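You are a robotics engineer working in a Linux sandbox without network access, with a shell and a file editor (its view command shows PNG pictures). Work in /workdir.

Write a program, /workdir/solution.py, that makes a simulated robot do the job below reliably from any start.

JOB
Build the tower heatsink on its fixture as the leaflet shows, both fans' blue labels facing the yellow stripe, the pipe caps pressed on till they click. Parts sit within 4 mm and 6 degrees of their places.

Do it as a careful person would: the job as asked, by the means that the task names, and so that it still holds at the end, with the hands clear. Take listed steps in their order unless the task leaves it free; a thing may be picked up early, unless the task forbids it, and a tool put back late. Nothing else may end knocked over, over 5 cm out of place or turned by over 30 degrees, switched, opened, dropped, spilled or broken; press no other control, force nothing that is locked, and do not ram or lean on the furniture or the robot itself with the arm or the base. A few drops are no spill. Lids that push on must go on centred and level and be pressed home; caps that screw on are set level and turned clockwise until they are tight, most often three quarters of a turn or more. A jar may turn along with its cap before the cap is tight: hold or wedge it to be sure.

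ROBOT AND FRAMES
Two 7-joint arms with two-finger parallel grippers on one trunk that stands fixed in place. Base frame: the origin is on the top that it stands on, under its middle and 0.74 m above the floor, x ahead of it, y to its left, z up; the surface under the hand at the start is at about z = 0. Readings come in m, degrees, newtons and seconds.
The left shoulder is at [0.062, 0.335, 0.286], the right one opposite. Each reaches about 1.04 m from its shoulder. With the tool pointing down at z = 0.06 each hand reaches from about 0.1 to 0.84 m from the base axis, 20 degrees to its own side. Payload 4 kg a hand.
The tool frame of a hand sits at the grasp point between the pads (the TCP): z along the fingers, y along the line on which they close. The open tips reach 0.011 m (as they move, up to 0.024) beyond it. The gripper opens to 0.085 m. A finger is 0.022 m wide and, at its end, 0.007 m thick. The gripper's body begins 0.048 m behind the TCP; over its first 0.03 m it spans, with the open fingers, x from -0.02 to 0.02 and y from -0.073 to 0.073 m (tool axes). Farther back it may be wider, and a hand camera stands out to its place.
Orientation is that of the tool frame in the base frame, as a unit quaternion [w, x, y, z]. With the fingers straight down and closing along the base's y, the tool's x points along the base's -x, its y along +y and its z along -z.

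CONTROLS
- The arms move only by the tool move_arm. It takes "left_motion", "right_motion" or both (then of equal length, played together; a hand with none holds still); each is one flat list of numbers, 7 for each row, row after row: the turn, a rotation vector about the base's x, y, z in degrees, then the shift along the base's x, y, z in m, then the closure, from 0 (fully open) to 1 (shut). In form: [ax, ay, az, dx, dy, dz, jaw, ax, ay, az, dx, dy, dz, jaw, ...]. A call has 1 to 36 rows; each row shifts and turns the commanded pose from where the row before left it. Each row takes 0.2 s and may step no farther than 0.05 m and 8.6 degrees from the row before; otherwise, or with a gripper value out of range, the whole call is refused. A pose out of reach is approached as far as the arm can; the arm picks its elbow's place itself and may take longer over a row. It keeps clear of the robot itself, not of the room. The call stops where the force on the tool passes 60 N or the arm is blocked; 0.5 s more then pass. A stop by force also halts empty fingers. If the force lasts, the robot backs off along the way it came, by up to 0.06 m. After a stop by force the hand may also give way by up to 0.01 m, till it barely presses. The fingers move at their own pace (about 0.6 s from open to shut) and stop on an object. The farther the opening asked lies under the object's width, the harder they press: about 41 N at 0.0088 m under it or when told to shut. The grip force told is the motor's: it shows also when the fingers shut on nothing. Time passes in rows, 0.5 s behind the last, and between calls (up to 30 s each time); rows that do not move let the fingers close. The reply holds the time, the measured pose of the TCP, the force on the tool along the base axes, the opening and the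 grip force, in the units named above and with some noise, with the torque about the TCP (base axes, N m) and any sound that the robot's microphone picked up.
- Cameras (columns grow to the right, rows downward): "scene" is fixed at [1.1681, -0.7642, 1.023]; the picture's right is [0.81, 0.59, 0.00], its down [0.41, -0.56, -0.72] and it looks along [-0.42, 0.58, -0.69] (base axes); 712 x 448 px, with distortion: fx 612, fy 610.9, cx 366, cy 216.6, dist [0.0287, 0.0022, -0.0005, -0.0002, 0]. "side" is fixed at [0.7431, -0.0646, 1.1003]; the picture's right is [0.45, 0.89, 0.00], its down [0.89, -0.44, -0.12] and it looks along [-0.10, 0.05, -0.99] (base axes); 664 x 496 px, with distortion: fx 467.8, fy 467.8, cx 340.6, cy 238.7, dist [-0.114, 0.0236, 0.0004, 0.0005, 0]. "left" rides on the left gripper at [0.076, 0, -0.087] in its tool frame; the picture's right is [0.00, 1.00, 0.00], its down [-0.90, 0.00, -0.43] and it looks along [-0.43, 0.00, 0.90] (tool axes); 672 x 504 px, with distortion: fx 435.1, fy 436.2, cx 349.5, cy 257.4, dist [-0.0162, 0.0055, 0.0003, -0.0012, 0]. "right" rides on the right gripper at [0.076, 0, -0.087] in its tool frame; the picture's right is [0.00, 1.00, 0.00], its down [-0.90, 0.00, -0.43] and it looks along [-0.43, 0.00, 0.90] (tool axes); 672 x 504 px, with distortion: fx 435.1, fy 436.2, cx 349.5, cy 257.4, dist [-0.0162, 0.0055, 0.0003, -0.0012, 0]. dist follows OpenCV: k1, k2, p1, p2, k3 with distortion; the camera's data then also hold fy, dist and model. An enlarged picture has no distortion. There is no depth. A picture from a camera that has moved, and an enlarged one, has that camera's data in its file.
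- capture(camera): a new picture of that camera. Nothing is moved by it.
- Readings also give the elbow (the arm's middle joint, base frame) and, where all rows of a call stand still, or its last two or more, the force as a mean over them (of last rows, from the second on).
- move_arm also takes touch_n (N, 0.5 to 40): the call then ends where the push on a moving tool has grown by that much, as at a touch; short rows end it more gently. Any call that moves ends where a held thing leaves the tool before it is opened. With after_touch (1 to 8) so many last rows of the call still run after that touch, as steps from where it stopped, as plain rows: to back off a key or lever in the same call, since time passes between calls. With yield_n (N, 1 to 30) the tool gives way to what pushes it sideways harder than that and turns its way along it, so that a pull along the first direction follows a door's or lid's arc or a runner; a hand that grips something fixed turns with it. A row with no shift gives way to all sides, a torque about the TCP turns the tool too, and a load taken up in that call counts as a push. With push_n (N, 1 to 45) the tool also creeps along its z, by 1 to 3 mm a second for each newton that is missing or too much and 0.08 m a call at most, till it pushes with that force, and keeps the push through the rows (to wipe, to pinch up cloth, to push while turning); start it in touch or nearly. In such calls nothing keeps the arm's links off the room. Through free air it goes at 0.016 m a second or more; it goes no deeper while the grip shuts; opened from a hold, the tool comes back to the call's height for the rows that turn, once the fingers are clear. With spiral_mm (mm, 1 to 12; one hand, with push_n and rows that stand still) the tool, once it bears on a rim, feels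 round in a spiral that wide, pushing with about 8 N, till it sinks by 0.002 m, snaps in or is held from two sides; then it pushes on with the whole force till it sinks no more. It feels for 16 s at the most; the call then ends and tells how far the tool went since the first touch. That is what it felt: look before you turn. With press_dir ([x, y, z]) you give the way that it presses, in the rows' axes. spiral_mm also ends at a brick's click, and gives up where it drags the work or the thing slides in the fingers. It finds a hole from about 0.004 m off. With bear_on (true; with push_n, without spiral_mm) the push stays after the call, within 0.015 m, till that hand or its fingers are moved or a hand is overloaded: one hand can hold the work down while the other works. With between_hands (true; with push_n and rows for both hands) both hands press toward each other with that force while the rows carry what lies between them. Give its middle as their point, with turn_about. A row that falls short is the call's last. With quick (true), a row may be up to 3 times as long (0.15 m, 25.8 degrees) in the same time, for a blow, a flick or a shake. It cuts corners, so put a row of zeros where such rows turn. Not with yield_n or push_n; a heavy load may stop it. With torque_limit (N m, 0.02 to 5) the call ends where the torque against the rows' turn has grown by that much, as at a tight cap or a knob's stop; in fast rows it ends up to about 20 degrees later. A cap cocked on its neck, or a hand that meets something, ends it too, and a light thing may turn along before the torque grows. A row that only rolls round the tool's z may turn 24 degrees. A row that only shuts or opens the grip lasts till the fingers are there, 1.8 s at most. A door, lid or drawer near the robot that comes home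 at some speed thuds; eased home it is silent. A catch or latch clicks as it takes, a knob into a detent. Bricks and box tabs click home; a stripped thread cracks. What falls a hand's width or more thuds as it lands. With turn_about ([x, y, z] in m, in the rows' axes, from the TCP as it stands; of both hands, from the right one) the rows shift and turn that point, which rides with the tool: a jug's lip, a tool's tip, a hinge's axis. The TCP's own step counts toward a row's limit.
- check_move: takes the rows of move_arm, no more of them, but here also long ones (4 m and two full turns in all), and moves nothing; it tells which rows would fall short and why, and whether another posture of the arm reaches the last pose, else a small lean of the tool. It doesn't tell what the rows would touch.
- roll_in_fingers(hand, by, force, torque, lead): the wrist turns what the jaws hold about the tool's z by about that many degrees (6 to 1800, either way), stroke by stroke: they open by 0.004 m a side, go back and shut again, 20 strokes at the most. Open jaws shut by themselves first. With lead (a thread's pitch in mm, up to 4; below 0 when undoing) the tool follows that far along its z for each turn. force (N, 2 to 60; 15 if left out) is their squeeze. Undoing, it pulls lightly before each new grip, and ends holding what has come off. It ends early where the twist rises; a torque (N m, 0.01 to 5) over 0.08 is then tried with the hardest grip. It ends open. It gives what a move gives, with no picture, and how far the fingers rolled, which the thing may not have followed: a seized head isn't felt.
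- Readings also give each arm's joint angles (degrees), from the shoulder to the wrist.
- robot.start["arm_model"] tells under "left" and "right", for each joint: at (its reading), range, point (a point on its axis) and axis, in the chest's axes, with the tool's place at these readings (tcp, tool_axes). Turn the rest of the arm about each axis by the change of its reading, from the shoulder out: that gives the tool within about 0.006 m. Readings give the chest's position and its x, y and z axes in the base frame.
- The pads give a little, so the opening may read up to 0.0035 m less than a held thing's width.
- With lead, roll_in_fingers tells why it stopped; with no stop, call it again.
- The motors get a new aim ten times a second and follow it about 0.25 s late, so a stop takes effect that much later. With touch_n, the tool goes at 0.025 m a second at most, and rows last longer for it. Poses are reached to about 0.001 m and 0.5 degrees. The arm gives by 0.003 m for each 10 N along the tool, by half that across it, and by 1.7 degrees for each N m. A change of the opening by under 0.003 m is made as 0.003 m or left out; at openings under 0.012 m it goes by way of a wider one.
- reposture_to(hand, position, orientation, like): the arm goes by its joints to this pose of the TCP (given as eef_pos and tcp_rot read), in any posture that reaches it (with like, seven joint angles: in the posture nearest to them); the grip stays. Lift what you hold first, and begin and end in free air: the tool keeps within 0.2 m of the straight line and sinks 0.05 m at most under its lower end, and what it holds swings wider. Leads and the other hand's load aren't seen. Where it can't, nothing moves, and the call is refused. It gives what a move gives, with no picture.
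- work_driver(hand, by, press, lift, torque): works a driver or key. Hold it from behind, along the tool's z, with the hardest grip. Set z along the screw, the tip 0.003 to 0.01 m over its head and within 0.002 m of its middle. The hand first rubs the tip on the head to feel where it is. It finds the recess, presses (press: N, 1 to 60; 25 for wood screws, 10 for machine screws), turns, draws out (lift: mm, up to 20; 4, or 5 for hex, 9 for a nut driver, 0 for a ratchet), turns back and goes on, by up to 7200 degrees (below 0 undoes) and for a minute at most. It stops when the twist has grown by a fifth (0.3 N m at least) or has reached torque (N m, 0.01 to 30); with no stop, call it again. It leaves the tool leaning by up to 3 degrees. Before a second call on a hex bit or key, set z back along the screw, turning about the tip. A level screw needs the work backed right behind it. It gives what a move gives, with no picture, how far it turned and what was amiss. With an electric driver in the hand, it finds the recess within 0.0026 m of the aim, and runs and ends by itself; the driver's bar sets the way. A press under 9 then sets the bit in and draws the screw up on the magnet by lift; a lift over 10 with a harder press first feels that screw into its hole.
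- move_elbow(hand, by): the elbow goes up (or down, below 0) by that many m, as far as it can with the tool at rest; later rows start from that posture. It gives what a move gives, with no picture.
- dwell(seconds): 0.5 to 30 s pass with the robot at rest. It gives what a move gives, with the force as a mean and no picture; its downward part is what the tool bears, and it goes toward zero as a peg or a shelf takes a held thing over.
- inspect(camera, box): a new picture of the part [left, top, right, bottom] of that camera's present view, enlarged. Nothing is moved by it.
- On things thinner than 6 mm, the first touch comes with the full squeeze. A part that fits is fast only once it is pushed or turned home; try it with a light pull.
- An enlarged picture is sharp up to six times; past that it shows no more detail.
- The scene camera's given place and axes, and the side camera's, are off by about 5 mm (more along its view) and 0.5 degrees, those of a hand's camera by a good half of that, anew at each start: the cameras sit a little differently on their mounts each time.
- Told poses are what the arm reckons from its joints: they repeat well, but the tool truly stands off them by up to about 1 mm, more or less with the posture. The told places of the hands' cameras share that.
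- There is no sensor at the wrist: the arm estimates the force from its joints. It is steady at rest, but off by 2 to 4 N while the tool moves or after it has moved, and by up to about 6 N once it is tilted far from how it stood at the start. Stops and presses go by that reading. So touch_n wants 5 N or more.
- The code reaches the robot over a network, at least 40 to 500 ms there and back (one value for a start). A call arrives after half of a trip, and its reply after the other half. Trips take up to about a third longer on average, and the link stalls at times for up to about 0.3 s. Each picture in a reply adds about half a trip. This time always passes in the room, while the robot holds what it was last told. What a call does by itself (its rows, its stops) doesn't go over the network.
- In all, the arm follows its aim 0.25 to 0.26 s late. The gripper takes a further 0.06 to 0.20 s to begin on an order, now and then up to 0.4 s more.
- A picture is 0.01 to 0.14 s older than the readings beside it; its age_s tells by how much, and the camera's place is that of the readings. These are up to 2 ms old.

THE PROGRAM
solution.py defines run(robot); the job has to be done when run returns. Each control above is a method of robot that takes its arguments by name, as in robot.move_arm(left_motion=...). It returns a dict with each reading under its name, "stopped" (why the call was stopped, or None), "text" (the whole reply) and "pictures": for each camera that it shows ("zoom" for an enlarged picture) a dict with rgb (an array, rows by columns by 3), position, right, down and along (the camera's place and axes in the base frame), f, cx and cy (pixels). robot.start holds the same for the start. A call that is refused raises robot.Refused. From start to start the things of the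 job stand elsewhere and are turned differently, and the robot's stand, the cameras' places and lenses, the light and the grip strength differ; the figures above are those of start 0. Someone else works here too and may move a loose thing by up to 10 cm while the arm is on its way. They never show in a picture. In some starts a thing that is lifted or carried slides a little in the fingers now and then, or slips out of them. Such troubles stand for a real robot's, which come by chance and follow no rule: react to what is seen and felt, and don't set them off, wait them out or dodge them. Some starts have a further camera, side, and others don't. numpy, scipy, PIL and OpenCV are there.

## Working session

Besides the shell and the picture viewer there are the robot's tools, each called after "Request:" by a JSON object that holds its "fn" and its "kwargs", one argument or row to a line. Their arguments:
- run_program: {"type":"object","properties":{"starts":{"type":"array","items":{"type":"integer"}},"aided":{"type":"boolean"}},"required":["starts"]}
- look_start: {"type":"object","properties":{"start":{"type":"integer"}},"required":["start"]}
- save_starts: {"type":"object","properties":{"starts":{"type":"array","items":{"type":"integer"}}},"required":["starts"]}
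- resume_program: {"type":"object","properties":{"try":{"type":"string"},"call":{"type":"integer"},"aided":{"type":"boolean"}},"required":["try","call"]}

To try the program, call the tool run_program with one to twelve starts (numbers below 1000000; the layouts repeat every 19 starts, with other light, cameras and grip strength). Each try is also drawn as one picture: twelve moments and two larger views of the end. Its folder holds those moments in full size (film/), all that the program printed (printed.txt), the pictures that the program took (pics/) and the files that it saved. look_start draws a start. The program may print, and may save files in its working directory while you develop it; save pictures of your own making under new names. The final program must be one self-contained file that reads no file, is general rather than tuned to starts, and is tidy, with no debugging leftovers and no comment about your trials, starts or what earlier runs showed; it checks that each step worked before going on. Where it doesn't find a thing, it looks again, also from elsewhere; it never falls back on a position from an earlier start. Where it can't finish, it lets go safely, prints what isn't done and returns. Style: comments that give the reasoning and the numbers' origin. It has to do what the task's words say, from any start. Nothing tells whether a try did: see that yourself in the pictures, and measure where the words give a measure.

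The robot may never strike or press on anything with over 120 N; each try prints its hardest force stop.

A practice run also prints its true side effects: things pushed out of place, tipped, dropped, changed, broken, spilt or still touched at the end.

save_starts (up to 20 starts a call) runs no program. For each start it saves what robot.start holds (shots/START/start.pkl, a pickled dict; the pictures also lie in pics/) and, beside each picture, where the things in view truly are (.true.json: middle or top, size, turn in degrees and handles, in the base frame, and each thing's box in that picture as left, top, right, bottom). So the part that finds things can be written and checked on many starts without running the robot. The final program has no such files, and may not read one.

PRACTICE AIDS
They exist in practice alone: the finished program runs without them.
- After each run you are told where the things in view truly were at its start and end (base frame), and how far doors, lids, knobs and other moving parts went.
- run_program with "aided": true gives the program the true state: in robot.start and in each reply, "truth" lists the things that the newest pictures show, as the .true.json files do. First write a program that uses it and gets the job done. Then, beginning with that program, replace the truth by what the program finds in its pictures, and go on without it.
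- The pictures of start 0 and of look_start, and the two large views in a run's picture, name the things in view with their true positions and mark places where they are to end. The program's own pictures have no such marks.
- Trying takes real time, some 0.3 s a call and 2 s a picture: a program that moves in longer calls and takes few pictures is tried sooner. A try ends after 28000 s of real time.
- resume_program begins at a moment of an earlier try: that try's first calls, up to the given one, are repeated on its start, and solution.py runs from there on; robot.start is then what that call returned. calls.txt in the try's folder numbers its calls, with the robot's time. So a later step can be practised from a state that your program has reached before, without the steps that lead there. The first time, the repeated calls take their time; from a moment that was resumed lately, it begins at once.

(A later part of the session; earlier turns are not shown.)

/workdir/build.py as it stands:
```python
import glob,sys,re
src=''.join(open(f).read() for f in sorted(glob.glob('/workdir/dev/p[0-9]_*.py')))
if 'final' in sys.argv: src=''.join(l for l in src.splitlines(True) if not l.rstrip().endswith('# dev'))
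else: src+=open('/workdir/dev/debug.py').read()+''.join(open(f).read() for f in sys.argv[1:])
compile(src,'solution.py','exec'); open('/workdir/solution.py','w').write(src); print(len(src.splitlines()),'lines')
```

Request:
{"fn": "resume_program", "kwargs": {
  "try": "060_start147",
  "call": 363
}}

```text
start 147: the program ran to its end; ended at 1129 s after 135 calls; force stops 0; side effects: none; picture: runs/063_start147/film.png
truly, at the start (base frame, m): base block middle [0.585, -0.195, 0.018], turned 90.0 degrees; spring bracket middle [0.51, -0.195, 0.021], turned 90.0 degrees; fan cradle middle [0.395, -0.19, 0.021], turned 90.0 degrees; tower fan middle [0.57, 0.35, 0.046], turned 90.0 degrees; tower fan middle [0.485, 0.35, 0.046], turned 90.0 degrees; fin pack middle [0.581, 0.19, 0.013], turned 90.0 degrees; fin pack middle [0.507, 0.19, 0.013], turned 90.0 degrees; fin pack middle [0.433, 0.19, 0.013], turned 90.0 degrees; fin pack middle [0.359, 0.19, 0.013], turned 90.0 degrees; fin pack middle [0.385, 0.35, 0.013], turned 90.0 degrees; top cover middle [0.41, -0.35, 0.015], turned 90.0 degrees; short heat pipe middle [0.52, -0.41, 0.082], turned 90.0 degrees; short heat pipe middle [0.52, -0.37, 0.082], turned 90.0 degrees; short heat pipe middle [0.52, -0.33, 0.082], turned 90.0 degrees; short heat pipe middle [0.52, -0.29, 0.082], turned 90.0 degrees; pipe cap middle [0.585, -0.41, 0.017], turned 90.0 degrees
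truly, at the end (base frame, m): base block middle [0.5, 0.0, 0.03], turned 90.0 degrees; spring bracket middle [0.5, 0.001, 0.049], turned 89.0 degrees; fan cradle middle [0.5, 0.001, 0.06], turned 89.0 degrees; tower fan middle [0.535, 0.0, 0.102], turned 90.0 degrees; tower fan middle [0.465, 0.001, 0.102], turned 89.0 degrees; fin pack middle [0.5, 0.001, 0.107], turned 89.0 degrees; fin pack middle [0.5, 0.001, 0.121], turned 89.0 degrees; fin pack middle [0.5, 0.0, 0.135], turned 89.0 degrees; fin pack middle [0.5, 0.001, 0.093], turned 89.0 degrees; fin pack middle [0.5, 0.001, 0.079], turned 89.0 degrees; top cover middle [0.5, 0.001, 0.145], turned 89.0 degrees; short heat pipe middle [0.5, -0.01, 0.098], turned 101.0 degrees; short heat pipe middle [0.5, -0.033, 0.098], turned 100.0 degrees; short heat pipe middle [0.5, 0.034, 0.098], turned 79.0 degrees; short heat pipe middle [0.5, 0.012, 0.098], turned 101.0 degrees; pipe cap middle [0.5, 0.012, 0.166], turned 90.0 degrees
Setback: the pipe cap slipped out of the fingers
Setback: the pipe cap had to be set down for a better grip
```

Request:
{"fn": "resume_program", "kwargs": {
  "try": "060_start156",
  "call": 197
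}}

```text
start 156: the program ran to its end; ended at 761 s after 112 calls; force stops 0; side effects: none; picture: runs/064_start156/film.png
truly, at the start (base frame, m): base block middle [0.635, -0.195, 0.018], turned 90.0 degrees; spring bracket middle [0.56, -0.195, 0.021], turned 90.0 degrees; fan cradle middle [0.445, -0.19, 0.021], turned 90.0 degrees; tower fan middle [0.623, 0.372, 0.046], turned 88.0 degrees; tower fan middle [0.538, 0.374, 0.046], turned 88.0 degrees; fin pack middle [0.63, 0.212, 0.013], turned 88.0 degrees; fin pack middle [0.556, 0.214, 0.013], turned 88.0 degrees; fin pack middle [0.482, 0.216, 0.013], turned 88.0 degrees; fin pack middle [0.408, 0.218, 0.013], turned 88.0 degrees; fin pack middle [0.438, 0.377, 0.013], turned 88.0 degrees; top cover middle [0.46, -0.35, 0.015], turned 90.0 degrees; short heat pipe middle [0.57, -0.41, 0.082], turned 90.0 degrees; short heat pipe middle [0.57, -0.37, 0.082], turned 90.0 degrees; short heat pipe middle [0.57, -0.33, 0.082], turned 90.0 degrees; short heat pipe middle [0.57, -0.29, 0.082], turned 90.0 degrees; pipe cap middle [0.635, -0.41, 0.017], turned 90.0 degrees
truly, at the end (base frame, m): base block middle [0.55, 0.001, 0.03], turned 90.0 degrees; spring bracket middle [0.55, 0.001, 0.049], turned 90.0 degrees; fan cradle middle [0.55, 0.001, 0.06], turned 90.0 degrees; tower fan middle [0.623, 0.372, 0.046], turned 88.0 degrees; tower fan middle [0.538, 0.374, 0.046], turned 88.0 degrees; fin pack middle [0.63, 0.212, 0.013], turned 88.0 degrees; fin pack middle [0.55, 0.001, 0.079], turned 90.0 degrees; fin pack middle [0.482, 0.216, 0.013], turned 88.0 degrees; fin pack middle [0.55, 0.001, 0.093], turned 90.0 degrees; fin pack middle [0.438, 0.377, 0.013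], turned 88.0 degrees; top cover middle [0.46, -0.35, 0.015], turned 90.0 degrees; short heat pipe middle [0.55, -0.01, 0.098], turned 101.0 degrees; short heat pipe middle [0.55, -0.032, 0.098], turned 101.0 degrees; short heat pipe middle [0.55, 0.034, 0.098], turned 101.0 degrees; short heat pipe middle [0.55, 0.012, 0.098], turned 101.0 degrees; pipe cap middle [0.635, -0.41, 0.017], turned 90.0 degrees
Setback: the fin pack had to be set down for a better grip
Setback: the fin pack had to be set down for a better grip
```

```bash
cd /workdir && for r in 063_start147 064_start156; do echo == $r; grep -vE "      mv|survey|sift|^press" runs/$r/log.txt | cut -c1-160; done
```

```text
== 063_start147
---- pipe cap [0, 33, 0] 808.4
close pipe cap [ 585.2 -370.6   27.     0.     0.     0. ] q 1.00/1.00 #2
close pipe cap [ 585.2 -370.5   27.     0.     0.     0. ] q 1.00/1.00 #3
TROUBLE the pipe cap slipped out of the fingers [ 354.3   -7.1  150.2 -127.4 -127.    -0.4]
close pipe cap [280.2 -12.7  27.    0.    0.  -90. ] q 1.00/1.00 #5
close pipe cap [280.6 -12.5  27.    0.    0.  -90. ] q 0.62/0.50 #6
askew pipe cap False [279.  -12.3  27.    0.    0.    0. ] 3 [277.1 -12.6  21.    0.    0.    0. ] q 0.98/1.00 #9
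close pipe cap [276.9 -13.1  21.    0.    0.  -90. ] q 1.00/1.00 #10
held pipe cap [0.1 0.2 0.2 0.1 0.4 0. ] q 1.00/1.00 #11
entry False 5.5 [-1.3  1.2  0.9]
seat True 0.6 [-1.7 -0.1  1.3] [ 1.   0.4  0.6  0.  -0.  -0.1]
on cap 0.9 0
seated pipe cap [ 0.8 -0.1  0.   0.   0.   0. ] q 1.00/1.00 #12
---- pipe cap [0, 11, 0] 949.2
askew pipe cap False [230.6   0.2  27.    0.    0.    0. ] 3 [237.7  -0.2  52.9   0.    0.    0. ] q 0.63/0.50 #15
close pipe cap [ 585.1 -410.8   27.     0.     0.     0. ] q 1.00/1.00 #17
close pipe cap [ 585.4 -410.6   27.     0.     0.     0. ] q 1.00/1.00 #18
TROUBLE the pipe cap had to be set down for a better grip [353.3   7.8  74.9 127.1 127.5   0.2]
askew pipe cap False [353.6   1.5  27.    0.    0.    0. ] 3 [352.9   0.9  20.8   0.    0.    0. ] q 1.00/1.00 #22
close pipe cap [353.    0.5  20.9   0.    0.    0. ] q 1.00/1.00 #23
held pipe cap [0.  0.2 0.2 0.  0.3 0. ] q 1.00/1.00 #24
entry False 5.2 [-0.9 -0.1  0.3]
seat True 0.9 [-0.6  1.3  1.8] [1.  0.1 0.9 0.4 0.1 0.1]
on cap 0.9 0
seated pipe cap [0.7 0.1 0.  0.  0.  0. ] q 1.00/1.00 #25
== 064_start156
---- fin pack [0, 0, 0] 455.1
close fin pack [556.2 213.9  20.    0.   -0.   -1.5] q 1.00/1.00 #2
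close fin pack [556.3 213.8  19.7   0.    0.   -1.5] q 1.00/1.00 #3
TROUBLE the fin pack had to be set down for a better grip [ 404.3   53.7   65.1  127.5 -127.1    0.4]
askew fin pack False [405.1   0.8  19.4   0.   -0.   -0. ] 3 [404.6  -0.3  13.6  -0.1  -0.1  -0. ] q 1.00/1.00 #7
close fin pack [405.4   0.   14.1  -0.1  -0.   -0.1] q 1.00/1.00 #8
held fin pack [ 0.4 -0.2  0.2 -0.1 -0.   0.3] q 1.00/1.00 #9
entry False 89.3 [-1.8  0.2  1.7]
seat True 3.0 [-3.   1.3  3.6] [ 0.5 -0.1  3.   0.2  0.3 -0.3]
spiral 0.0
seated fin pack [-0.1  0.8  0.2  0.   0.  -0.4] q 0.96/1.00 #10
---- fin pack [0, 0, 14] 619.3
close fin pack [408.1 217.9  19.8   0.    0.   -1.5] q 1.00/1.00 #11
close fin pack [408.1 217.9  20.    0.    0.   -1.5] q 1.00/1.00 #12
TROUBLE the fin pack had to be set down for a better grip [ 404.2  -52.    64.7  127.4 -127.     0.2]
askew fin pack False [404.7   0.1  18.8  -0.   -0.    0.3] 3 [404.4   0.7  13.8  -0.   -0.    0.3] q 1.00/1.00 #16
close fin pack [404.8   0.6  14.   -0.   -0.    0.3] q 1.00/1.00 #17
held fin pack [ 0.3 -0.3  0.1 -0.   0.   0.4] q 1.00/1.00 #18
entry False 75.5 [-2.8 -1.7  1.8]
seat True 0.1 [-0.8 -0.5  2.6] [-0.3 -0.1  0.1 -0.   0.2 -0.2]
seated fin pack [-0.4 -0.1  0.5 -0.1  0.  -0.1] q 1.00/1.00 #19
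```

```bash
cd /workdir && grep -H "TROUBLE.*slipped" runs/0{26,27,34,44,47,55,60}_*/log.txt | sed 's#runs/##; s#/log.txt:TROUBLE the##; s#slipped out of the fingers##' | cut -c1-80; echo; for r in runs/059_*; do echo $r $(cat $r/printed.txt | tr '\n' '|' | cut -c1-300); done
```

```text
026_start14 heat pipe  [ 587.2 -404.1  252.8 -159.8   65.1   21.8]
026_start5 heat pipe  [ 457.3  -61.3  229.5 -126.5 -127.2   -0.7]
026_start5 fin pack  [ 507.5  173.2  245.7  115.6 -115.1   22.4]
026_start5 fin pack  [ 529.3   69.   249.3  115.8 -114.8   22.8]
026_start5 fin pack  [ 548.1  125.4   64.6  106.4 -115.2   28.4]
027_start101 heat pipe  [456.9 -10.9 311.6 127.  127.    0.4]
027_start102 fin pack  [ 405.7  248.3  200.8  114.3 -117.    22. ]
027_start104 fan  [ 476.2  234.9  262.  -179.7   -0.5    0.4]
027_start106 top cover  [476.1 -96.7 229.9 126.5 127.9  -0.7]
027_start109 fan cradle  [ 395.  -225.7  246.4 -107.3 -108.4  -33.7]
027_start109 fin pack  [ 433.   233.4  247.9  115.8 -115.8   22.5]
027_start110 fan cradle  [ 393.7 -274.2   74.8 -107.2 -107.5  -33.2]
027_start110 top cover  [ 478.2 -135.5  227.5  127.4  126.7   -1.1]
034_start11 fan cradle  [ 393.9 -224.7  197.8 -107.4 -107.6  -32.8]
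034_start11 fan cradle  [ 390.2 -243.7  244.3 -109.1 -106.1  -34.1]
034_start16 fin pack  [ 338.3  112.5  165.2 -143.2  -86.2  -28.4]
034_start16 fan  [484.6 301.5 226.9 179.8   0.   -1.1]
034_start16 pipe cap  [ 643.7 -431.6   44.2   89.8  137.2  -14.6]
034_start16 pipe cap  [ 502.  -107.6  226.5  -83.8  -84.9  -58.4]
034_start2 spring bracket  [ 506.3 -309.9   56.8 -106.5 -104.7  -37. ]
044_start119 base block  [ 499.2  -49.2  219.6 -127.  -127.4    0.4]
047_start123 heat pipe  [ 457.9   32.2  192.9 -126.5 -127.9    0.2]
047_start123 fin pack  [ 580.5  235.3   64.7  116.1 -115.2   22.3]
047_start130 fan  [464.3   5.7 261.3 179.7   0.5  -0.7]
047_start132 fin pack  [ 385.1  345.2  211.8  116.1 -115.8   22.5]
047_start133 fin pack  [ 424.8  259.5   64.   116.1 -114.8   22.8]
047_start134 heat pipe  [458.8 -81.7 327.5 127.1 126.9   0.2]
055_start135 fin pack  [ 581.9  185.4   62.5  115.3 -115.4   21.9]
055_start135 fan  [ 567.5  300.6  226.4 -179.9    0.2   -0. ]
055_start137 spring bracket  [ 559.  -253.7   61.9 -105.1 -105.5  -36.4]
055_start137 fan cradle  [ 444.8 -223.5   81.1 -107.3 -107.3  -34.1]
055_start137 fan cradle  [ 445.4 -235.5   79.1 -107.4 -107.2  -33.9]
060_start104 heat pipe  [ 351.8  -23.3  165.  -119.   119.2   15.8]
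060_start107 base block  [551.8   1.1  69.  128.4 126.2   1.1]

runs/059_start147 Setback: the heat pipe slipped out of the fingers|Setback: the heat pipe slipped out of the fingers|Setback: the right arm was held up (out of reach)|Setback: the right arm was held up (out of reach)|Setback: the right arm was held up (out of reach)|Setback: the right arm was held up (out of reach)|
runs/059_start148 The heatsink is built.|
runs/059_start149 The heatsink is built.|
runs/059_start150 Setback: the fin pack slipped out of the fingers|The heatsink is built.|
runs/059_start151 The heatsink is built.|
runs/059_start152 Setback: the heat pipe slipped out of the fingers|The heatsink is built.|
runs/059_start153 The heatsink is built.|
runs/059_start154 The heatsink is built.|
runs/059_start155 The heatsink is built.|
runs/059_start156 Setback: the pipe cap could not be made out in the fingers|The heatsink is built.|
runs/059_start157 Setback: the fan cradle slipped out of the fingers|Not finished: no loose pipe cap was found that could be taken. Not built in: pipe cap|
runs/059_start158 Setback: the top cover slipped out of the fingers|The heatsink is built.|
```

```bash
cd /workdir && cat > /tmp/plan.py <<'EOF'

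NATURAL=[]; SEED=5; LAST=19; CHOOSE=3; AHEAD=(0,0.03)
PLAN={k:(0.25,0.95) for k in (5,6,7,9,11,12,13,14,15,17)}
EOF
python3 build.py /tmp/plan.py dev/inject.py
```

```text
1614 lines
```

Request:
{"fn": "run_program", "kwargs": {
  "starts": [101,102,103,104,105,106,107,108,109,110]
}}

```text
start 101: the program ran to its end; ended at 581 s after 250 calls; force stops 0; side effects: none; picture: runs/065_start101/film.png
truly, at the start (base frame, m): base block middle [0.585, -0.195, 0.018], turned 90.0 degrees; spring bracket middle [0.51, -0.195, 0.021], turned 90.0 degrees; fan cradle middle [0.395, -0.19, 0.021], turned 90.0 degrees; tower fan middle [0.57, 0.35, 0.046], turned 90.0 degrees; tower fan middle [0.485, 0.35, 0.046], turned 90.0 degrees; fin pack middle [0.581, 0.19, 0.013], turned 90.0 degrees; fin pack middle [0.507, 0.19, 0.013], turned 90.0 degrees; fin pack middle [0.433, 0.19, 0.013], turned 90.0 degrees; fin pack middle [0.359, 0.19, 0.013], turned 90.0 degrees; fin pack middle [0.385, 0.35, 0.013], turned 90.0 degrees; top cover middle [0.41, -0.35, 0.015], turned 90.0 degrees; short heat pipe middle [0.52, -0.41, 0.082], turned 90.0 degrees; short heat pipe middle [0.52, -0.37, 0.082], turned 90.0 degrees; short heat pipe middle [0.52, -0.33, 0.082], turned 90.0 degrees; short heat pipe middle [0.52, -0.29, 0.082], turned 90.0 degrees; pipe cap middle [0.585, -0.41, 0.017], turned 90.0 degrees
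truly, at the end (base frame, m): base block middle [0.5, 0.0, 0.03], turned 90.0 degrees; spring bracket middle [0.501, 0.0, 0.049], turned 91.0 degrees; fan cradle middle [0.321, -0.046, 0.015], turned 99.0 degrees; tower fan middle [0.57, 0.35, 0.046], turned 90.0 degrees; tower fan middle [0.485, 0.35, 0.046], turned 90.0 degrees; fin pack middle [0.581, 0.19, 0.013], turned 90.0 degrees; fin pack middle [0.507, 0.19, 0.013], turned 90.0 degrees; fin pack middle [0.433, 0.19, 0.013], turned 90.0 degrees; fin pack middle [0.359, 0.19, 0.013], turned 90.0 degrees; fin pack middle [0.385, 0.35, 0.013], turned 90.0 degrees; top cover middle [0.41, -0.35, 0.015], turned 90.0 degrees; short heat pipe middle [0.501, -0.033, 0.098], turned 90.0 degrees; short heat pipe middle [0.501, -0.011, 0.098], turned 90.0 degrees; short heat pipe middle [0.5, 0.033, 0.098], turned 90.0 degrees; short heat pipe middle [0.5, 0.011, 0.098], turned 90.0 degrees; pipe cap middle [0.585, -0.41, 0.017], turned 90.0 degrees
Setback: dropped on purpose
FAILED 6 no loose fan cradle was found that could be taken

start 102: the program ran to its end; ended at 571 s after 246 calls; force stops 0; side effects: none; picture: runs/065_start102/film.png
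truly, at the start (base frame, m): base block middle [0.635, -0.195, 0.018], turned 90.0 degrees; spring bracket middle [0.56, -0.195, 0.021], turned 90.0 degrees; fan cradle middle [0.445, -0.19, 0.021], turned 90.0 degrees; tower fan middle [0.62, 0.362, 0.046], turned 89.0 degrees; tower fan middle [0.535, 0.363, 0.046], turned 89.0 degrees; fin pack middle [0.629, 0.202, 0.013], turned 89.0 degrees; fin pack middle [0.555, 0.203, 0.013], turned 89.0 degrees; fin pack middle [0.481, 0.204, 0.013], turned 89.0 degrees; fin pack middle [0.407, 0.205, 0.013], turned 89.0 degrees; fin pack middle [0.435, 0.365, 0.013], turned 89.0 degrees; top cover middle [0.46, -0.35, 0.015], turned 90.0 degrees; short heat pipe middle [0.57, -0.41, 0.082], turned 90.0 degrees; short heat pipe middle [0.57, -0.37, 0.082], turned 90.0 degrees; short heat pipe middle [0.57, -0.33, 0.082], turned 90.0 degrees; short heat pipe middle [0.57, -0.29, 0.082], turned 90.0 degrees; pipe cap middle [0.635, -0.41, 0.017], turned 90.0 degrees
truly, at the end (base frame, m): base block middle [0.55, 0.0, 0.03], turned 90.0 degrees; spring bracket middle [0.551, 0.0, 0.049], turned 90.0 degrees; fan cradle middle [0.437, 0.012, 0.026], turned 74.0 degrees; tower fan middle [0.62, 0.362, 0.046], turned 89.0 degrees; tower fan middle [0.535, 0.363, 0.046], turned 89.0 degrees; fin pack middle [0.629, 0.202, 0.013], turned 89.0 degrees; fin pack middle [0.555, 0.203, 0.013], turned 89.0 degrees; fin pack middle [0.481, 0.204, 0.013], turned 89.0 degrees; fin pack middle [0.407, 0.205, 0.013], turned 89.0 degrees; fin pack middle [0.435, 0.365, 0.013], turned 89.0 degrees; top cover middle [0.46, -0.35, 0.015], turned 90.0 degrees; short heat pipe middle [0.55, -0.033, 0.098], turned 89.0 degrees; short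 heat pipe middle [0.551, 0.033, 0.098], turned 81.0 degrees; short heat pipe middle [0.55, 0.011, 0.098], turned 88.0 degrees; short heat pipe middle [0.55, -0.011, 0.098], turned 78.0 degrees; pipe cap middle [0.635, -0.41, 0.017], turned 90.0 degrees
Setback: dropped on purpose
FAILED 6 no loose fan cradle was found that could be taken

start 103: the program ran to its end; ended at 2059 s after 908 calls; force stops 0; side effects: tw cap1 on the floor; picture: runs/065_start103/film.png
truly, at the start (base frame, m): base block middle [0.585, -0.245, 0.018], turned 90.0 degrees; spring bracket middle [0.51, -0.245, 0.021], turned 90.0 degrees; fan cradle middle [0.395, -0.24, 0.021], turned 90.0 degrees; tower fan middle [0.57, 0.31, 0.046], turned 90.0 degrees; tower fan middle [0.485, 0.31, 0.046], turned 90.0 degrees; fin pack middle [0.581, 0.15, 0.013], turned 90.0 degrees; fin pack middle [0.507, 0.15, 0.013], turned 90.0 degrees; fin pack middle [0.433, 0.15, 0.013], turned 90.0 degrees; fin pack middle [0.359, 0.15, 0.013], turned 90.0 degrees; fin pack middle [0.385, 0.31, 0.013], turned 90.0 degrees; top cover middle [0.41, -0.4, 0.015], turned 90.0 degrees; short heat pipe middle [0.52, -0.46, 0.082], turned 90.0 degrees; short heat pipe middle [0.52, -0.42, 0.082], turned 90.0 degrees; short heat pipe middle [0.52, -0.38, 0.082], turned 90.0 degrees; short heat pipe middle [0.52, -0.34, 0.082], turned 90.0 degrees; pipe cap middle [0.585, -0.46, 0.017], turned 90.0 degrees
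truly, at the end (base frame, m): base block middle [0.5, -0.05, 0.03], turned 90.0 degrees; spring bracket middle [0.5, -0.049, 0.049], turned 90.0 degrees; fan cradle middle [0.501, -0.05, 0.06], turned 90.0 degrees; tower fan middle [0.536, -0.049, 0.102], turned 90.0 degrees; tower fan middle [0.465, -0.05, 0.102], turned 90.0 degrees; fin pack middle [0.501, -0.05, 0.135], turned 90.0 degrees; fin pack middle [0.5, -0.05, 0.093], turned 90.0 degrees; fin pack middle [0.5, -0.05, 0.121], turned 90.0 degrees; fin pack middle [0.5, -0.05, 0.079], turned 90.0 degrees; fin pack middle [0.5, -0.05, 0.107], turned 90.0 degrees; top cover middle [0.501, -0.05, 0.145], turned 89.0 degrees; short heat pipe middle [0.5, -0.061, 0.098], turned 79.0 degrees; short heat pipe middle [0.5, -0.083, 0.098], turned 101.0 degrees; short heat pipe middle [0.5, -0.017, 0.098], turned 101.0 degrees; short heat pipe middle [0.5, -0.038, 0.098], turned 101.0 degrees; pipe cap middle [2.057, -0.855, -0.729], turned 1.0 degrees
Setback: the base block slipped out of the fingers
Setback: dropped on purpose
Setback: dropped on purpose
Setback: dropped on purpose
FAILED 18 no loose pipe cap was found that could be taken

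start 104: the program ran to its end; ended at 562 s after 248 calls; force stops 0; side effects: none; picture: runs/065_start104/film.png
truly, at the start (base frame, m): base block middle [0.585, -0.195, 0.018], turned 90.0 degrees; spring bracket middle [0.51, -0.195, 0.021], turned 90.0 degrees; fan cradle middle [0.395, -0.19, 0.021], turned 90.0 degrees; tower fan middle [0.57, 0.35, 0.046], turned 90.0 degrees; tower fan middle [0.485, 0.35, 0.046], turned 90.0 degrees; fin pack middle [0.581, 0.19, 0.013], turned 90.0 degrees; fin pack middle [0.507, 0.19, 0.013], turned 90.0 degrees; fin pack middle [0.433, 0.19, 0.013], turned 90.0 degrees; fin pack middle [0.359, 0.19, 0.013], turned 90.0 degrees; fin pack middle [0.385, 0.35, 0.013], turned 90.0 degrees; top cover middle [0.41, -0.35, 0.015], turned 90.0 degrees; short heat pipe middle [0.52, -0.41, 0.082], turned 90.0 degrees; short heat pipe middle [0.52, -0.37, 0.082], turned 90.0 degrees; short heat pipe middle [0.52, -0.33, 0.082], turned 90.0 degrees; short heat pipe middle [0.52, -0.29, 0.082], turned 90.0 degrees; pipe cap middle [0.585, -0.41, 0.017], turned 90.0 degrees
truly, at the end (base frame, m): base block middle [0.5, 0.0, 0.03], turned 90.0 degrees; spring bracket middle [0.501, 0.001, 0.049], turned 91.0 degrees; fan cradle middle [0.341, -0.043, 0.015], turned 60.0 degrees; tower fan middle [0.57, 0.35, 0.046], turned 90.0 degrees; tower fan middle [0.485, 0.35, 0.046], turned 90.0 degrees; fin pack middle [0.581, 0.19, 0.013], turned 90.0 degrees; fin pack middle [0.507, 0.19, 0.013], turned 90.0 degrees; fin pack middle [0.433, 0.19, 0.013], turned 90.0 degrees; fin pack middle [0.359, 0.19, 0.013], turned 90.0 degrees; fin pack middle [0.385, 0.35, 0.013], turned 90.0 degrees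; top cover middle [0.41, -0.35, 0.015], turned 90.0 degrees; short heat pipe middle [0.501, -0.032, 0.098], turned 90.0 degrees; short heat pipe middle [0.501, -0.011, 0.098], turned 91.0 degrees; short heat pipe middle [0.5, 0.034, 0.098], turned 98.0 degrees; short heat pipe middle [0.501, 0.012, 0.098], turned 90.0 degrees; pipe cap middle [0.585, -0.41, 0.017], turned 90.0 degrees
Setback: dropped on purpose
FAILED 6 no loose fan cradle was found that could be taken

start 105: the program ran to its end; ended at 1470 s after 624 calls; force stops 0; side effects: none; picture: runs/065_start105/film.png
truly, at the start (base frame, m): base block middle [0.585, -0.195, 0.018], turned 90.0 degrees; spring bracket middle [0.51, -0.195, 0.021], turned 90.0 degrees; fan cradle middle [0.395, -0.19, 0.021], turned 90.0 degrees; tower fan middle [0.57, 0.35, 0.046], turned 90.0 degrees; tower fan middle [0.485, 0.35, 0.046], turned 90.0 degrees; fin pack middle [0.581, 0.19, 0.013], turned 90.0 degrees; fin pack middle [0.507, 0.19, 0.013], turned 90.0 degrees; fin pack middle [0.433, 0.19, 0.013], turned 90.0 degrees; fin pack middle [0.359, 0.19, 0.013], turned 90.0 degrees; fin pack middle [0.385, 0.35, 0.013], turned 90.0 degrees; top cover middle [0.41, -0.35, 0.015], turned 90.0 degrees; short heat pipe middle [0.52, -0.41, 0.082], turned 90.0 degrees; short heat pipe middle [0.52, -0.37, 0.082], turned 90.0 degrees; short heat pipe middle [0.52, -0.33, 0.082], turned 90.0 degrees; short heat pipe middle [0.52, -0.29, 0.082], turned 90.0 degrees; pipe cap middle [0.585, -0.41, 0.017], turned 90.0 degrees
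truly, at the end (base frame, m): 
Setback: dropped on purpose
Setback: the spring bracket had to be set down for a better grip
Setback: the fingers did not close on the spring bracket
Setback: the fingers did not close on the spring bracket
Setback: the fingers did not close on the spring bracket
Setback: the fingers did not close on the spring bracket
Setback: the spring bracket had to be set down for a better grip
Setback: dropped on purpose
FAILED 6 no loose fan cradle was found that could be taken

start 106: the program ran to its end; ended at 779 s after 348 calls; force stops 0; side effects: none; picture: runs/065_start106/film.png
truly, at the start (base frame, m): base block middle [0.585, -0.195, 0.018], turned 90.0 degrees; spring bracket middle [0.51, -0.195, 0.021], turned 90.0 degrees; fan cradle middle [0.395, -0.19, 0.021], turned 90.0 degrees; tower fan middle [0.57, 0.35, 0.046], turned 90.0 degrees; tower fan middle [0.485, 0.35, 0.046], turned 90.0 degrees; fin pack middle [0.581, 0.19, 0.013], turned 90.0 degrees; fin pack middle [0.507, 0.19, 0.013], turned 90.0 degrees; fin pack middle [0.433, 0.19, 0.013], turned 90.0 degrees; fin pack middle [0.359, 0.19, 0.013], turned 90.0 degrees; fin pack middle [0.385, 0.35, 0.013], turned 90.0 degrees; top cover middle [0.41, -0.35, 0.015], turned 90.0 degrees; short heat pipe middle [0.52, -0.41, 0.082], turned 90.0 degrees; short heat pipe middle [0.52, -0.37, 0.082], turned 90.0 degrees; short heat pipe middle [0.52, -0.33, 0.082], turned 90.0 degrees; short heat pipe middle [0.52, -0.29, 0.082], turned 90.0 degrees; pipe cap middle [0.585, -0.41, 0.017], turned 90.0 degrees
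truly, at the end (base frame, m): base block middle [0.5, 0.0, 0.03], turned 89.0 degrees; spring bracket middle [0.5, 0.0, 0.049], turned 89.0 degrees; fan cradle middle [0.5, 0.0, 0.06], turned 90.0 degrees; tower fan middle [0.57, 0.35, 0.046], turned 90.0 degrees; tower fan middle [0.485, 0.35, 0.046], turned 90.0 degrees; fin pack middle [0.501, 0.0, 0.121], turned 89.0 degrees; fin pack middle [0.501, 0.0, 0.079], turned 90.0 degrees; fin pack middle [0.401, 0.118, 0.013], turned 9.0 degrees; fin pack middle [0.501, 0.0, 0.093], turned 89.0 degrees; fin pack middle [0.501, 0.0, 0.107], turned 89.0 degrees; top cover middle [0.406, -0.35, 0.015], turned 90.0 degrees; short heat pipe middle [0.5, -0.033, 0.098], turned 101.0 degrees; short heat pipe middle [0.5, -0.011, 0.098], turned 101.0 degrees; short heat pipe middle [0.501, 0.033, 0.098], turned 100.0 degrees; short heat pipe middle [0.501, 0.011, 0.098], turned 101.0 degrees; pipe cap middle [0.581, -0.409, 0.017], turned 90.0 degrees
Setback: the spring bracket slipped out of the fingers
Setback: the spring bracket could not be made out in the fingers
Setback: dropped on purpose
FAILED 11 the fin pack is not seen in its place

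start 107: the program ran to its end; ended at 1416 s after 608 calls; force stops 0; side effects: none; picture: runs/065_start107/film.png
truly, at the start (base frame, m): base block middle [0.635, -0.195, 0.018], turned 90.0 degrees; spring bracket middle [0.56, -0.195, 0.021], turned 90.0 degrees; fan cradle middle [0.445, -0.19, 0.021], turned 90.0 degrees; tower fan middle [0.62, 0.35, 0.046], turned 90.0 degrees; tower fan middle [0.535, 0.35, 0.046], turned 90.0 degrees; fin pack middle [0.631, 0.19, 0.013], turned 90.0 degrees; fin pack middle [0.557, 0.19, 0.013], turned 90.0 degrees; fin pack middle [0.483, 0.19, 0.013], turned 90.0 degrees; fin pack middle [0.409, 0.19, 0.013], turned 90.0 degrees; fin pack middle [0.435, 0.35, 0.013], turned 90.0 degrees; top cover middle [0.46, -0.35, 0.015], turned 90.0 degrees; short heat pipe middle [0.57, -0.41, 0.082], turned 90.0 degrees; short heat pipe middle [0.57, -0.37, 0.082], turned 90.0 degrees; short heat pipe middle [0.57, -0.33, 0.082], turned 90.0 degrees; short heat pipe middle [0.57, -0.29, 0.082], turned 90.0 degrees; pipe cap middle [0.635, -0.41, 0.017], turned 90.0 degrees
truly, at the end (base frame, m): base block middle [0.551, 0.0, 0.03], turned 90.0 degrees; spring bracket middle [0.55, 0.0, 0.049], turned 89.0 degrees; fan cradle middle [0.55, -0.001, 0.06], turned 89.0 degrees; tower fan middle [0.585, -0.001, 0.102], turned 90.0 degrees; tower fan middle [0.515, 0.0, 0.102], turned 90.0 degrees; fin pack middle [0.55, -0.001, 0.107], turned 89.0 degrees; fin pack middle [0.55, 0.0, 0.079], turned 89.0 degrees; fin pack middle [0.55, -0.001, 0.121], turned 89.0 degrees; fin pack middle [0.55, -0.001, 0.135], turned 89.0 degrees; fin pack middle [0.55, -0.001, 0.093], turned 89.0 degrees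; top cover middle [0.55, -0.001, 0.145], turned 89.0 degrees; short heat pipe middle [0.55, -0.033, 0.098], turned 101.0 degrees; short heat pipe middle [0.55, -0.011, 0.098], turned 101.0 degrees; short heat pipe middle [0.551, 0.033, 0.098], turned 101.0 degrees; short heat pipe middle [0.55, 0.011, 0.098], turned 102.0 degrees; pipe cap middle [0.55, -0.012, 0.166], turned 89.0 degrees
Setback: dropped on purpose
Setback: dropped on purpose
Setback: the fin pack slipped out of the fingers
Setback: dropped on purpose

start 108: the program ran to its end; ended at 2459 s after 1003 calls; force stops 0; side effects: none; picture: runs/065_start108/film.png
truly, at the start (base frame, m): base block middle [0.585, -0.245, 0.018], turned 90.0 degrees; spring bracket middle [0.51, -0.245, 0.021], turned 90.0 degrees; fan cradle middle [0.395, -0.24, 0.021], turned 90.0 degrees; tower fan middle [0.57, 0.3, 0.046], turned 90.0 degrees; tower fan middle [0.485, 0.3, 0.046], turned 90.0 degrees; fin pack middle [0.581, 0.14, 0.013], turned 90.0 degrees; fin pack middle [0.507, 0.14, 0.013], turned 90.0 degrees; fin pack middle [0.433, 0.14, 0.013], turned 90.0 degrees; fin pack middle [0.359, 0.14, 0.013], turned 90.0 degrees; fin pack middle [0.385, 0.3, 0.013], turned 90.0 degrees; top cover middle [0.41, -0.4, 0.015], turned 90.0 degrees; short heat pipe middle [0.52, -0.46, 0.082], turned 90.0 degrees; short heat pipe middle [0.52, -0.42, 0.082], turned 90.0 degrees; short heat pipe middle [0.52, -0.38, 0.082], turned 90.0 degrees; short heat pipe middle [0.52, -0.34, 0.082], turned 90.0 degrees; pipe cap middle [0.585, -0.46, 0.017], turned 90.0 degrees
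truly, at the end (base frame, m): base block middle [0.5, -0.05, 0.03], turned 89.0 degrees; spring bracket middle [0.5, -0.05, 0.049], turned 89.0 degrees; fan cradle middle [0.5, -0.05, 0.06], turned 90.0 degrees; tower fan middle [0.536, -0.05, 0.102], turned 90.0 degrees; tower fan middle [0.465, -0.05, 0.102], turned 90.0 degrees; fin pack middle [0.5, -0.05, 0.135], turned 90.0 degrees; fin pack middle [0.5, -0.05, 0.121], turned 90.0 degrees; fin pack middle [0.5, -0.05, 0.107], turned 90.0 degrees; fin pack middle [0.5, -0.05, 0.093], turned 90.0 degrees; fin pack middle [0.5, -0.05, 0.079], turned 90.0 degrees; top cover middle [0.5, -0.05, 0.145], turned 90.0 degrees; short heat pipe middle [0.5, -0.061, 0.098], turned 101.0 degrees; short heat pipe middle [0.5, -0.083, 0.098], turned 100.0 degrees; short heat pipe middle [0.501, -0.017, 0.098], turned 101.0 degrees; short heat pipe middle [0.5, -0.039, 0.098], turned 101.0 degrees; pipe cap middle [0.5, -0.061, 0.166], turned 90.0 degrees
Setback: dropped on purpose
Setback: dropped on purpose
Setback: the left arm was held up (out of reach)
Setback: the left arm was held up (out of reach)
Setback: the fan had to be set down for a better grip
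Setback: dropped on purpose
FAILED 18 no loose pipe cap was found that could be taken

start 109: the program ran to its end; ended at 717 s after 308 calls; force stops 0; side effects: none; picture: runs/065_start109/film.png
truly, at the start (base frame, m): base block middle [0.585, -0.195, 0.018], turned 90.0 degrees; spring bracket middle [0.51, -0.195, 0.021], turned 90.0 degrees; fan cradle middle [0.395, -0.19, 0.021], turned 90.0 degrees; tower fan middle [0.57, 0.35, 0.046], turned 90.0 degrees; tower fan middle [0.485, 0.35, 0.046], turned 90.0 degrees; fin pack middle [0.581, 0.19, 0.013], turned 90.0 degrees; fin pack middle [0.507, 0.19, 0.013], turned 90.0 degrees; fin pack middle [0.433, 0.19, 0.013], turned 90.0 degrees; fin pack middle [0.359, 0.19, 0.013], turned 90.0 degrees; fin pack middle [0.385, 0.35, 0.013], turned 90.0 degrees; top cover middle [0.41, -0.35, 0.015], turned 90.0 degrees; short heat pipe middle [0.52, -0.41, 0.082], turned 90.0 degrees; short heat pipe middle [0.52, -0.37, 0.082], turned 90.0 degrees; short heat pipe middle [0.52, -0.33, 0.082], turned 90.0 degrees; short heat pipe middle [0.52, -0.29, 0.082], turned 90.0 degrees; pipe cap middle [0.585, -0.41, 0.017], turned 90.0 degrees
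truly, at the end (base frame, m): base block middle [0.5, 0.0, 0.03], turned 90.0 degrees; spring bracket middle [0.501, 0.0, 0.049], turned 90.0 degrees; fan cradle middle [0.501, 0.0, 0.06], turned 89.0 degrees; tower fan middle [0.57, 0.35, 0.046], turned 90.0 degrees; tower fan middle [0.485, 0.35, 0.046], turned 90.0 degrees; fin pack middle [0.501, 0.0, 0.107], turned 88.0 degrees; fin pack middle [0.501, 0.0, 0.121], turned 88.0 degrees; fin pack middle [0.32, 0.051, 0.007], turned -26.0 degrees; fin pack middle [0.501, 0.0, 0.079], turned 89.0 degrees; fin pack middle [0.501, 0.0, 0.093], turned 89.0 degrees; top cover middle [0.41, -0.35, 0.015], turned 90.0 degrees; short heat pipe middle [0.5, -0.033, 0.098], turned 101.0 degrees; short heat pipe middle [0.501, -0.011, 0.098], turned 101.0 degrees; short heat pipe middle [0.502, 0.033, 0.098], turned 101.0 degrees; short heat pipe middle [0.501, 0.011, 0.098], turned 101.0 degrees; pipe cap middle [0.585, -0.41, 0.017], turned 90.0 degrees
Setback: dropped on purpose
Setback: dropped on purpose
FAILED 11 the fin pack is not seen in its place

start 110: the program ran to its end; ended at 738 s after 270 calls; force stops 0; side effects: none; picture: runs/065_start110/film.png
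truly, at the start (base frame, m): base block middle [0.585, -0.245, 0.018], turned 90.0 degrees; spring bracket middle [0.51, -0.245, 0.021], turned 90.0 degrees; fan cradle middle [0.395, -0.24, 0.021], turned 90.0 degrees; tower fan middle [0.568, 0.317, 0.046], turned 91.0 degrees; tower fan middle [0.483, 0.315, 0.046], turned 91.0 degrees; fin pack middle [0.583, 0.157, 0.013], turned 91.0 degrees; fin pack middle [0.509, 0.155, 0.013], turned 91.0 degrees; fin pack middle [0.435, 0.154, 0.013], turned 91.0 degrees; fin pack middle [0.362, 0.152, 0.013], turned 91.0 degrees; fin pack middle [0.383, 0.312, 0.013], turned 91.0 degrees; top cover middle [0.41, -0.4, 0.015], turned 90.0 degrees; short heat pipe middle [0.52, -0.46, 0.082], turned 90.0 degrees; short heat pipe middle [0.52, -0.42, 0.082], turned 90.0 degrees; short heat pipe middle [0.52, -0.38, 0.082], turned 90.0 degrees; short heat pipe middle [0.52, -0.34, 0.082], turned 90.0 degrees; pipe cap middle [0.585, -0.46, 0.017], turned 90.0 degrees
truly, at the end (base frame, m): base block middle [0.5, -0.05, 0.03], turned 90.0 degrees; spring bracket middle [0.5, -0.051, 0.049], turned 90.0 degrees; fan cradle middle [0.501, -0.051, 0.06], turned 90.0 degrees; tower fan middle [0.568, 0.317, 0.046], turned 91.0 degrees; tower fan middle [0.483, 0.315, 0.046], turned 91.0 degrees; fin pack middle [0.592, 0.035, 0.02], turned 46.0 degrees; fin pack middle [0.501, -0.051, 0.079], turned 90.0 degrees; fin pack middle [0.435, 0.154, 0.013], turned 91.0 degrees; fin pack middle [0.501, -0.05, 0.093], turned 90.0 degrees; fin pack middle [0.383, 0.312, 0.013], turned 91.0 degrees; top cover middle [0.41, -0.4, 0.015], turned 90.0 degrees; short heat pipe middle [0.501, -0.083, 0.098], turned 101.0 degrees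; short heat pipe middle [0.501, -0.061, 0.098], turned 101.0 degrees; short heat pipe middle [0.501, -0.017, 0.098], turned 101.0 degrees; short heat pipe middle [0.501, -0.039, 0.098], turned 101.0 degrees; pipe cap middle [0.585, -0.46, 0.017], turned 90.0 degrees
Setback: dropped on purpose
FAILED 9 the fin pack is not seen in its place
```

```bash
cd /workdir; for r in 106 109 110; do echo == $r; grep -vE "      mv|survey|sift|^press" runs/065_start$r/log.txt | cut -c1-160 | tail -14; done; grep -H DROP runs/065_*/log.txt | cut -c6-150
```

```text
== 106
entry False 46.9 [ 0.1  1.1 -0.8]
seat True 0.5 [0.6 1.  0.8] [-0.3  0.1  0.5 -0.1  0.1 -0.1]
seated fin pack [-0.6 -0.   0.4 -0.1  0.  -0.2] q 1.00/1.00 #70
---- fin pack [0, 0, 56] 726.3
close fin pack [432.7 190.2  20.6  -0.   -0.   -0.2] q 1.00/1.00 #71
close fin pack [432.8 190.1  20.7  -0.   -0.   -0.2] q 1.00/1.00 #72
DROP fin pack 0.5 from [432.8 190.1  20.7] at [500.7  44.5 247. ]  thud
TROUBLE dropped on purpose [ 500.7   44.5  247.   114.9 -115.7   21.7]
seated fin pack [ 0.4 -2.2 -0.4  0.  -0.  -0.1] q 0.48/0.24 #73
seated fin pack [ 3.1  2.1  0.1 -0.   0.  -1.4] q 0.75/0.71 #74
seated fin pack [ 3.   1.7 -0.  -0.1 -0.  -1.4] q 0.51/0.15 #75
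seated fin pack [ 3.  -2.6 -0.5  0.   0.  -1.4] q 0.74/0.71 #76
seated fin pack [ 0.7 -1.5  0.   0.1  0.  -0.1] q 0.48/0.20 #77
FAILED the fin pack is not seen in its place
== 109
seat True 0.7 [-1.2  0.3  2. ] [0.2 0.4 0.7 0.1 0.1 0.1]
seated fin pack [ 0.2  0.1  0.6 -0.1  0.   0. ] q 1.00/1.00 #62
---- fin pack [0, 0, 56] 650.6
close fin pack [432.5 190.   20.6  -0.    0.   -0.1] q 1.00/1.00 #63
close fin pack [432.5 189.9  20.4  -0.1   0.   -0.1] q 1.00/1.00 #64
DROP fin pack 0.53 from [432.5 189.9  20.4] at [499.6  43.7 227.8]  thud
TROUBLE dropped on purpose [ 499.6   43.7  227.8  114.9 -115.4   22.1]
seated fin pack [ 1.6 -2.6 -0.   0.   0.  -0.6] q 0.27/0.18 #65
seated fin pack [ 2.6  1.4 -0.1 -0.1 -0.1  0.2] q 0.45/0.29 #66
seated fin pack [ 1.8 -1.6  0.1  0.  -0.1 -0.4] q 0.57/0.22 #67
seated fin pack [ 1.7 -1.6 -0.   0.   0.  -0.9] q 0.29/0.22 #68
seated fin pack [ 2.2  1.5 -0.  -0.1 -0.1  0.2] q 0.45/0.32 #69
seated fin pack [ 1.6 -1.9  0.1  0.  -0.1 -0.5] q 0.46/0.22 #70
FAILED the fin pack is not seen in its place
== 110
spiral -0.0
seated fin pack [ 0.6  0.5 -0.3  0.1 -0.   0.1] q 0.96/0.94 #54
---- fin pack [0, 0, 28] 661.8
close fin pack [582.5 157.7  20.3   0.    0.    1.3] q 1.00/1.00 #55
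close fin pack [582.5 157.6  20.2   0.    0.    1.3] q 1.00/1.00 #56
DROP fin pack 0.36 from [582.5 157.6  20.2] at [503.3   3.7 246.2]  thud
TROUBLE dropped on purpose [ 503.3    3.7  246.2  115.  -115.3   22.1]
seated fin pack [ 1.9 -3.3  0.   0.  -0.1  0.1] q 0.54/0.17 #57
seated fin pack [ 3.3  2.8 -0.1  0.  -0.   0.2] q 0.52/0.17 #58
seated fin pack [ 2.2 -2.5 -0.  -0.1 -0.   0.2] q 0.57/0.24 #59
seated fin pack [ 0.2 -2.5 -0.1 -0.1  0.   0.2] q 0.55/0.24 #60
seated fin pack [ 3.5 -2.4 -0.2  0.  -0.1  0.2] q 0.52/0.18 #61
seated fin pack [-0.  -3.1  0.1  0.1 -0.   0.2] q 0.52/0.18 #62
FAILED the fin pack is not seen in its place
065_start101/log.txt:DROP fan cradle 0.63 from [ 394.3 -190.5   33.4] at [500.4 -34.4 223.9] 
065_start102/log.txt:DROP fan cradle 0.71 from [ 445.  -190.2   32.9] at [550.3 -35.  225.1] 
065_start103/log.txt:DROP fan cradle 0.88 from [ 394.7 -240.8   32. ] at [501.4 -83.6 223.6] 
065_start103/log.txt:DROP top cover 0.95 from [ 410.5 -400.7   23.2] at [501.8 -49.  215.2] 
065_start103/log.txt:DROP pipe cap 0.87 from [ 585.6 -460.2   27. ] at [501.1 -60.1 212. ]  thud
065_start104/log.txt:DROP fan cradle 0.55 from [ 394.5 -190.    33. ] at [499.9 -33.  248.5] 
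065_start105/log.txt:DROP spring bracket 0.55 from [ 509.2 -195.2   17.8] at [499.8 -58.5 228.5] 
065_start105/log.txt:DROP fan cradle 0.75 from [ 393.9 -190.1   33.8] at [499.8 -33.7 224.5] 
065_start106/log.txt:DROP fin pack 0.5 from [432.8 190.1  20.7] at [500.7  44.5 247. ]  thud
065_start107/log.txt:DROP spring bracket 0.31 from [ 560.4 -195.2   16.1] at [551.4 -69.4 255.6]  thud
065_start107/log.txt:DROP fan cradle 0.41 from [ 445.4 -190.    32.2] at [546.  -41.8 249.6]  thud
065_start107/log.txt:DROP pipe cap 0.33 from [ 635.7 -410.7   27. ] at [ 581.1 -151.6  226.1]  thud
065_start108/log.txt:DROP spring bracket 0.62 from [ 509.3 -244.9   17.2] at [ 500.3 -107.9  200.1] 
065_start108/log.txt:DROP fan 0.75 from [569.5 300.9  85.4] at [462.  -49.2 239.7]  thud
065_start108/log.txt:DROP pipe cap 0.28 from [ 584.3 -419.6   27. ] at [ 537.9 -197.6  226.4]  thud
065_start109/log.txt:DROP spring bracket 0.73 from [ 509.  -194.9   18.2] at [498.4 -57.5 201.5] 
065_start109/log.txt:DROP fin pack 0.53 from [432.5 189.9  20.4] at [499.6  43.7 227.8]  thud
065_start110/log.txt:DROP fin pack 0.36 from [582.5 157.6  20.2] at [503.3   3.7 246.2]  thud
```

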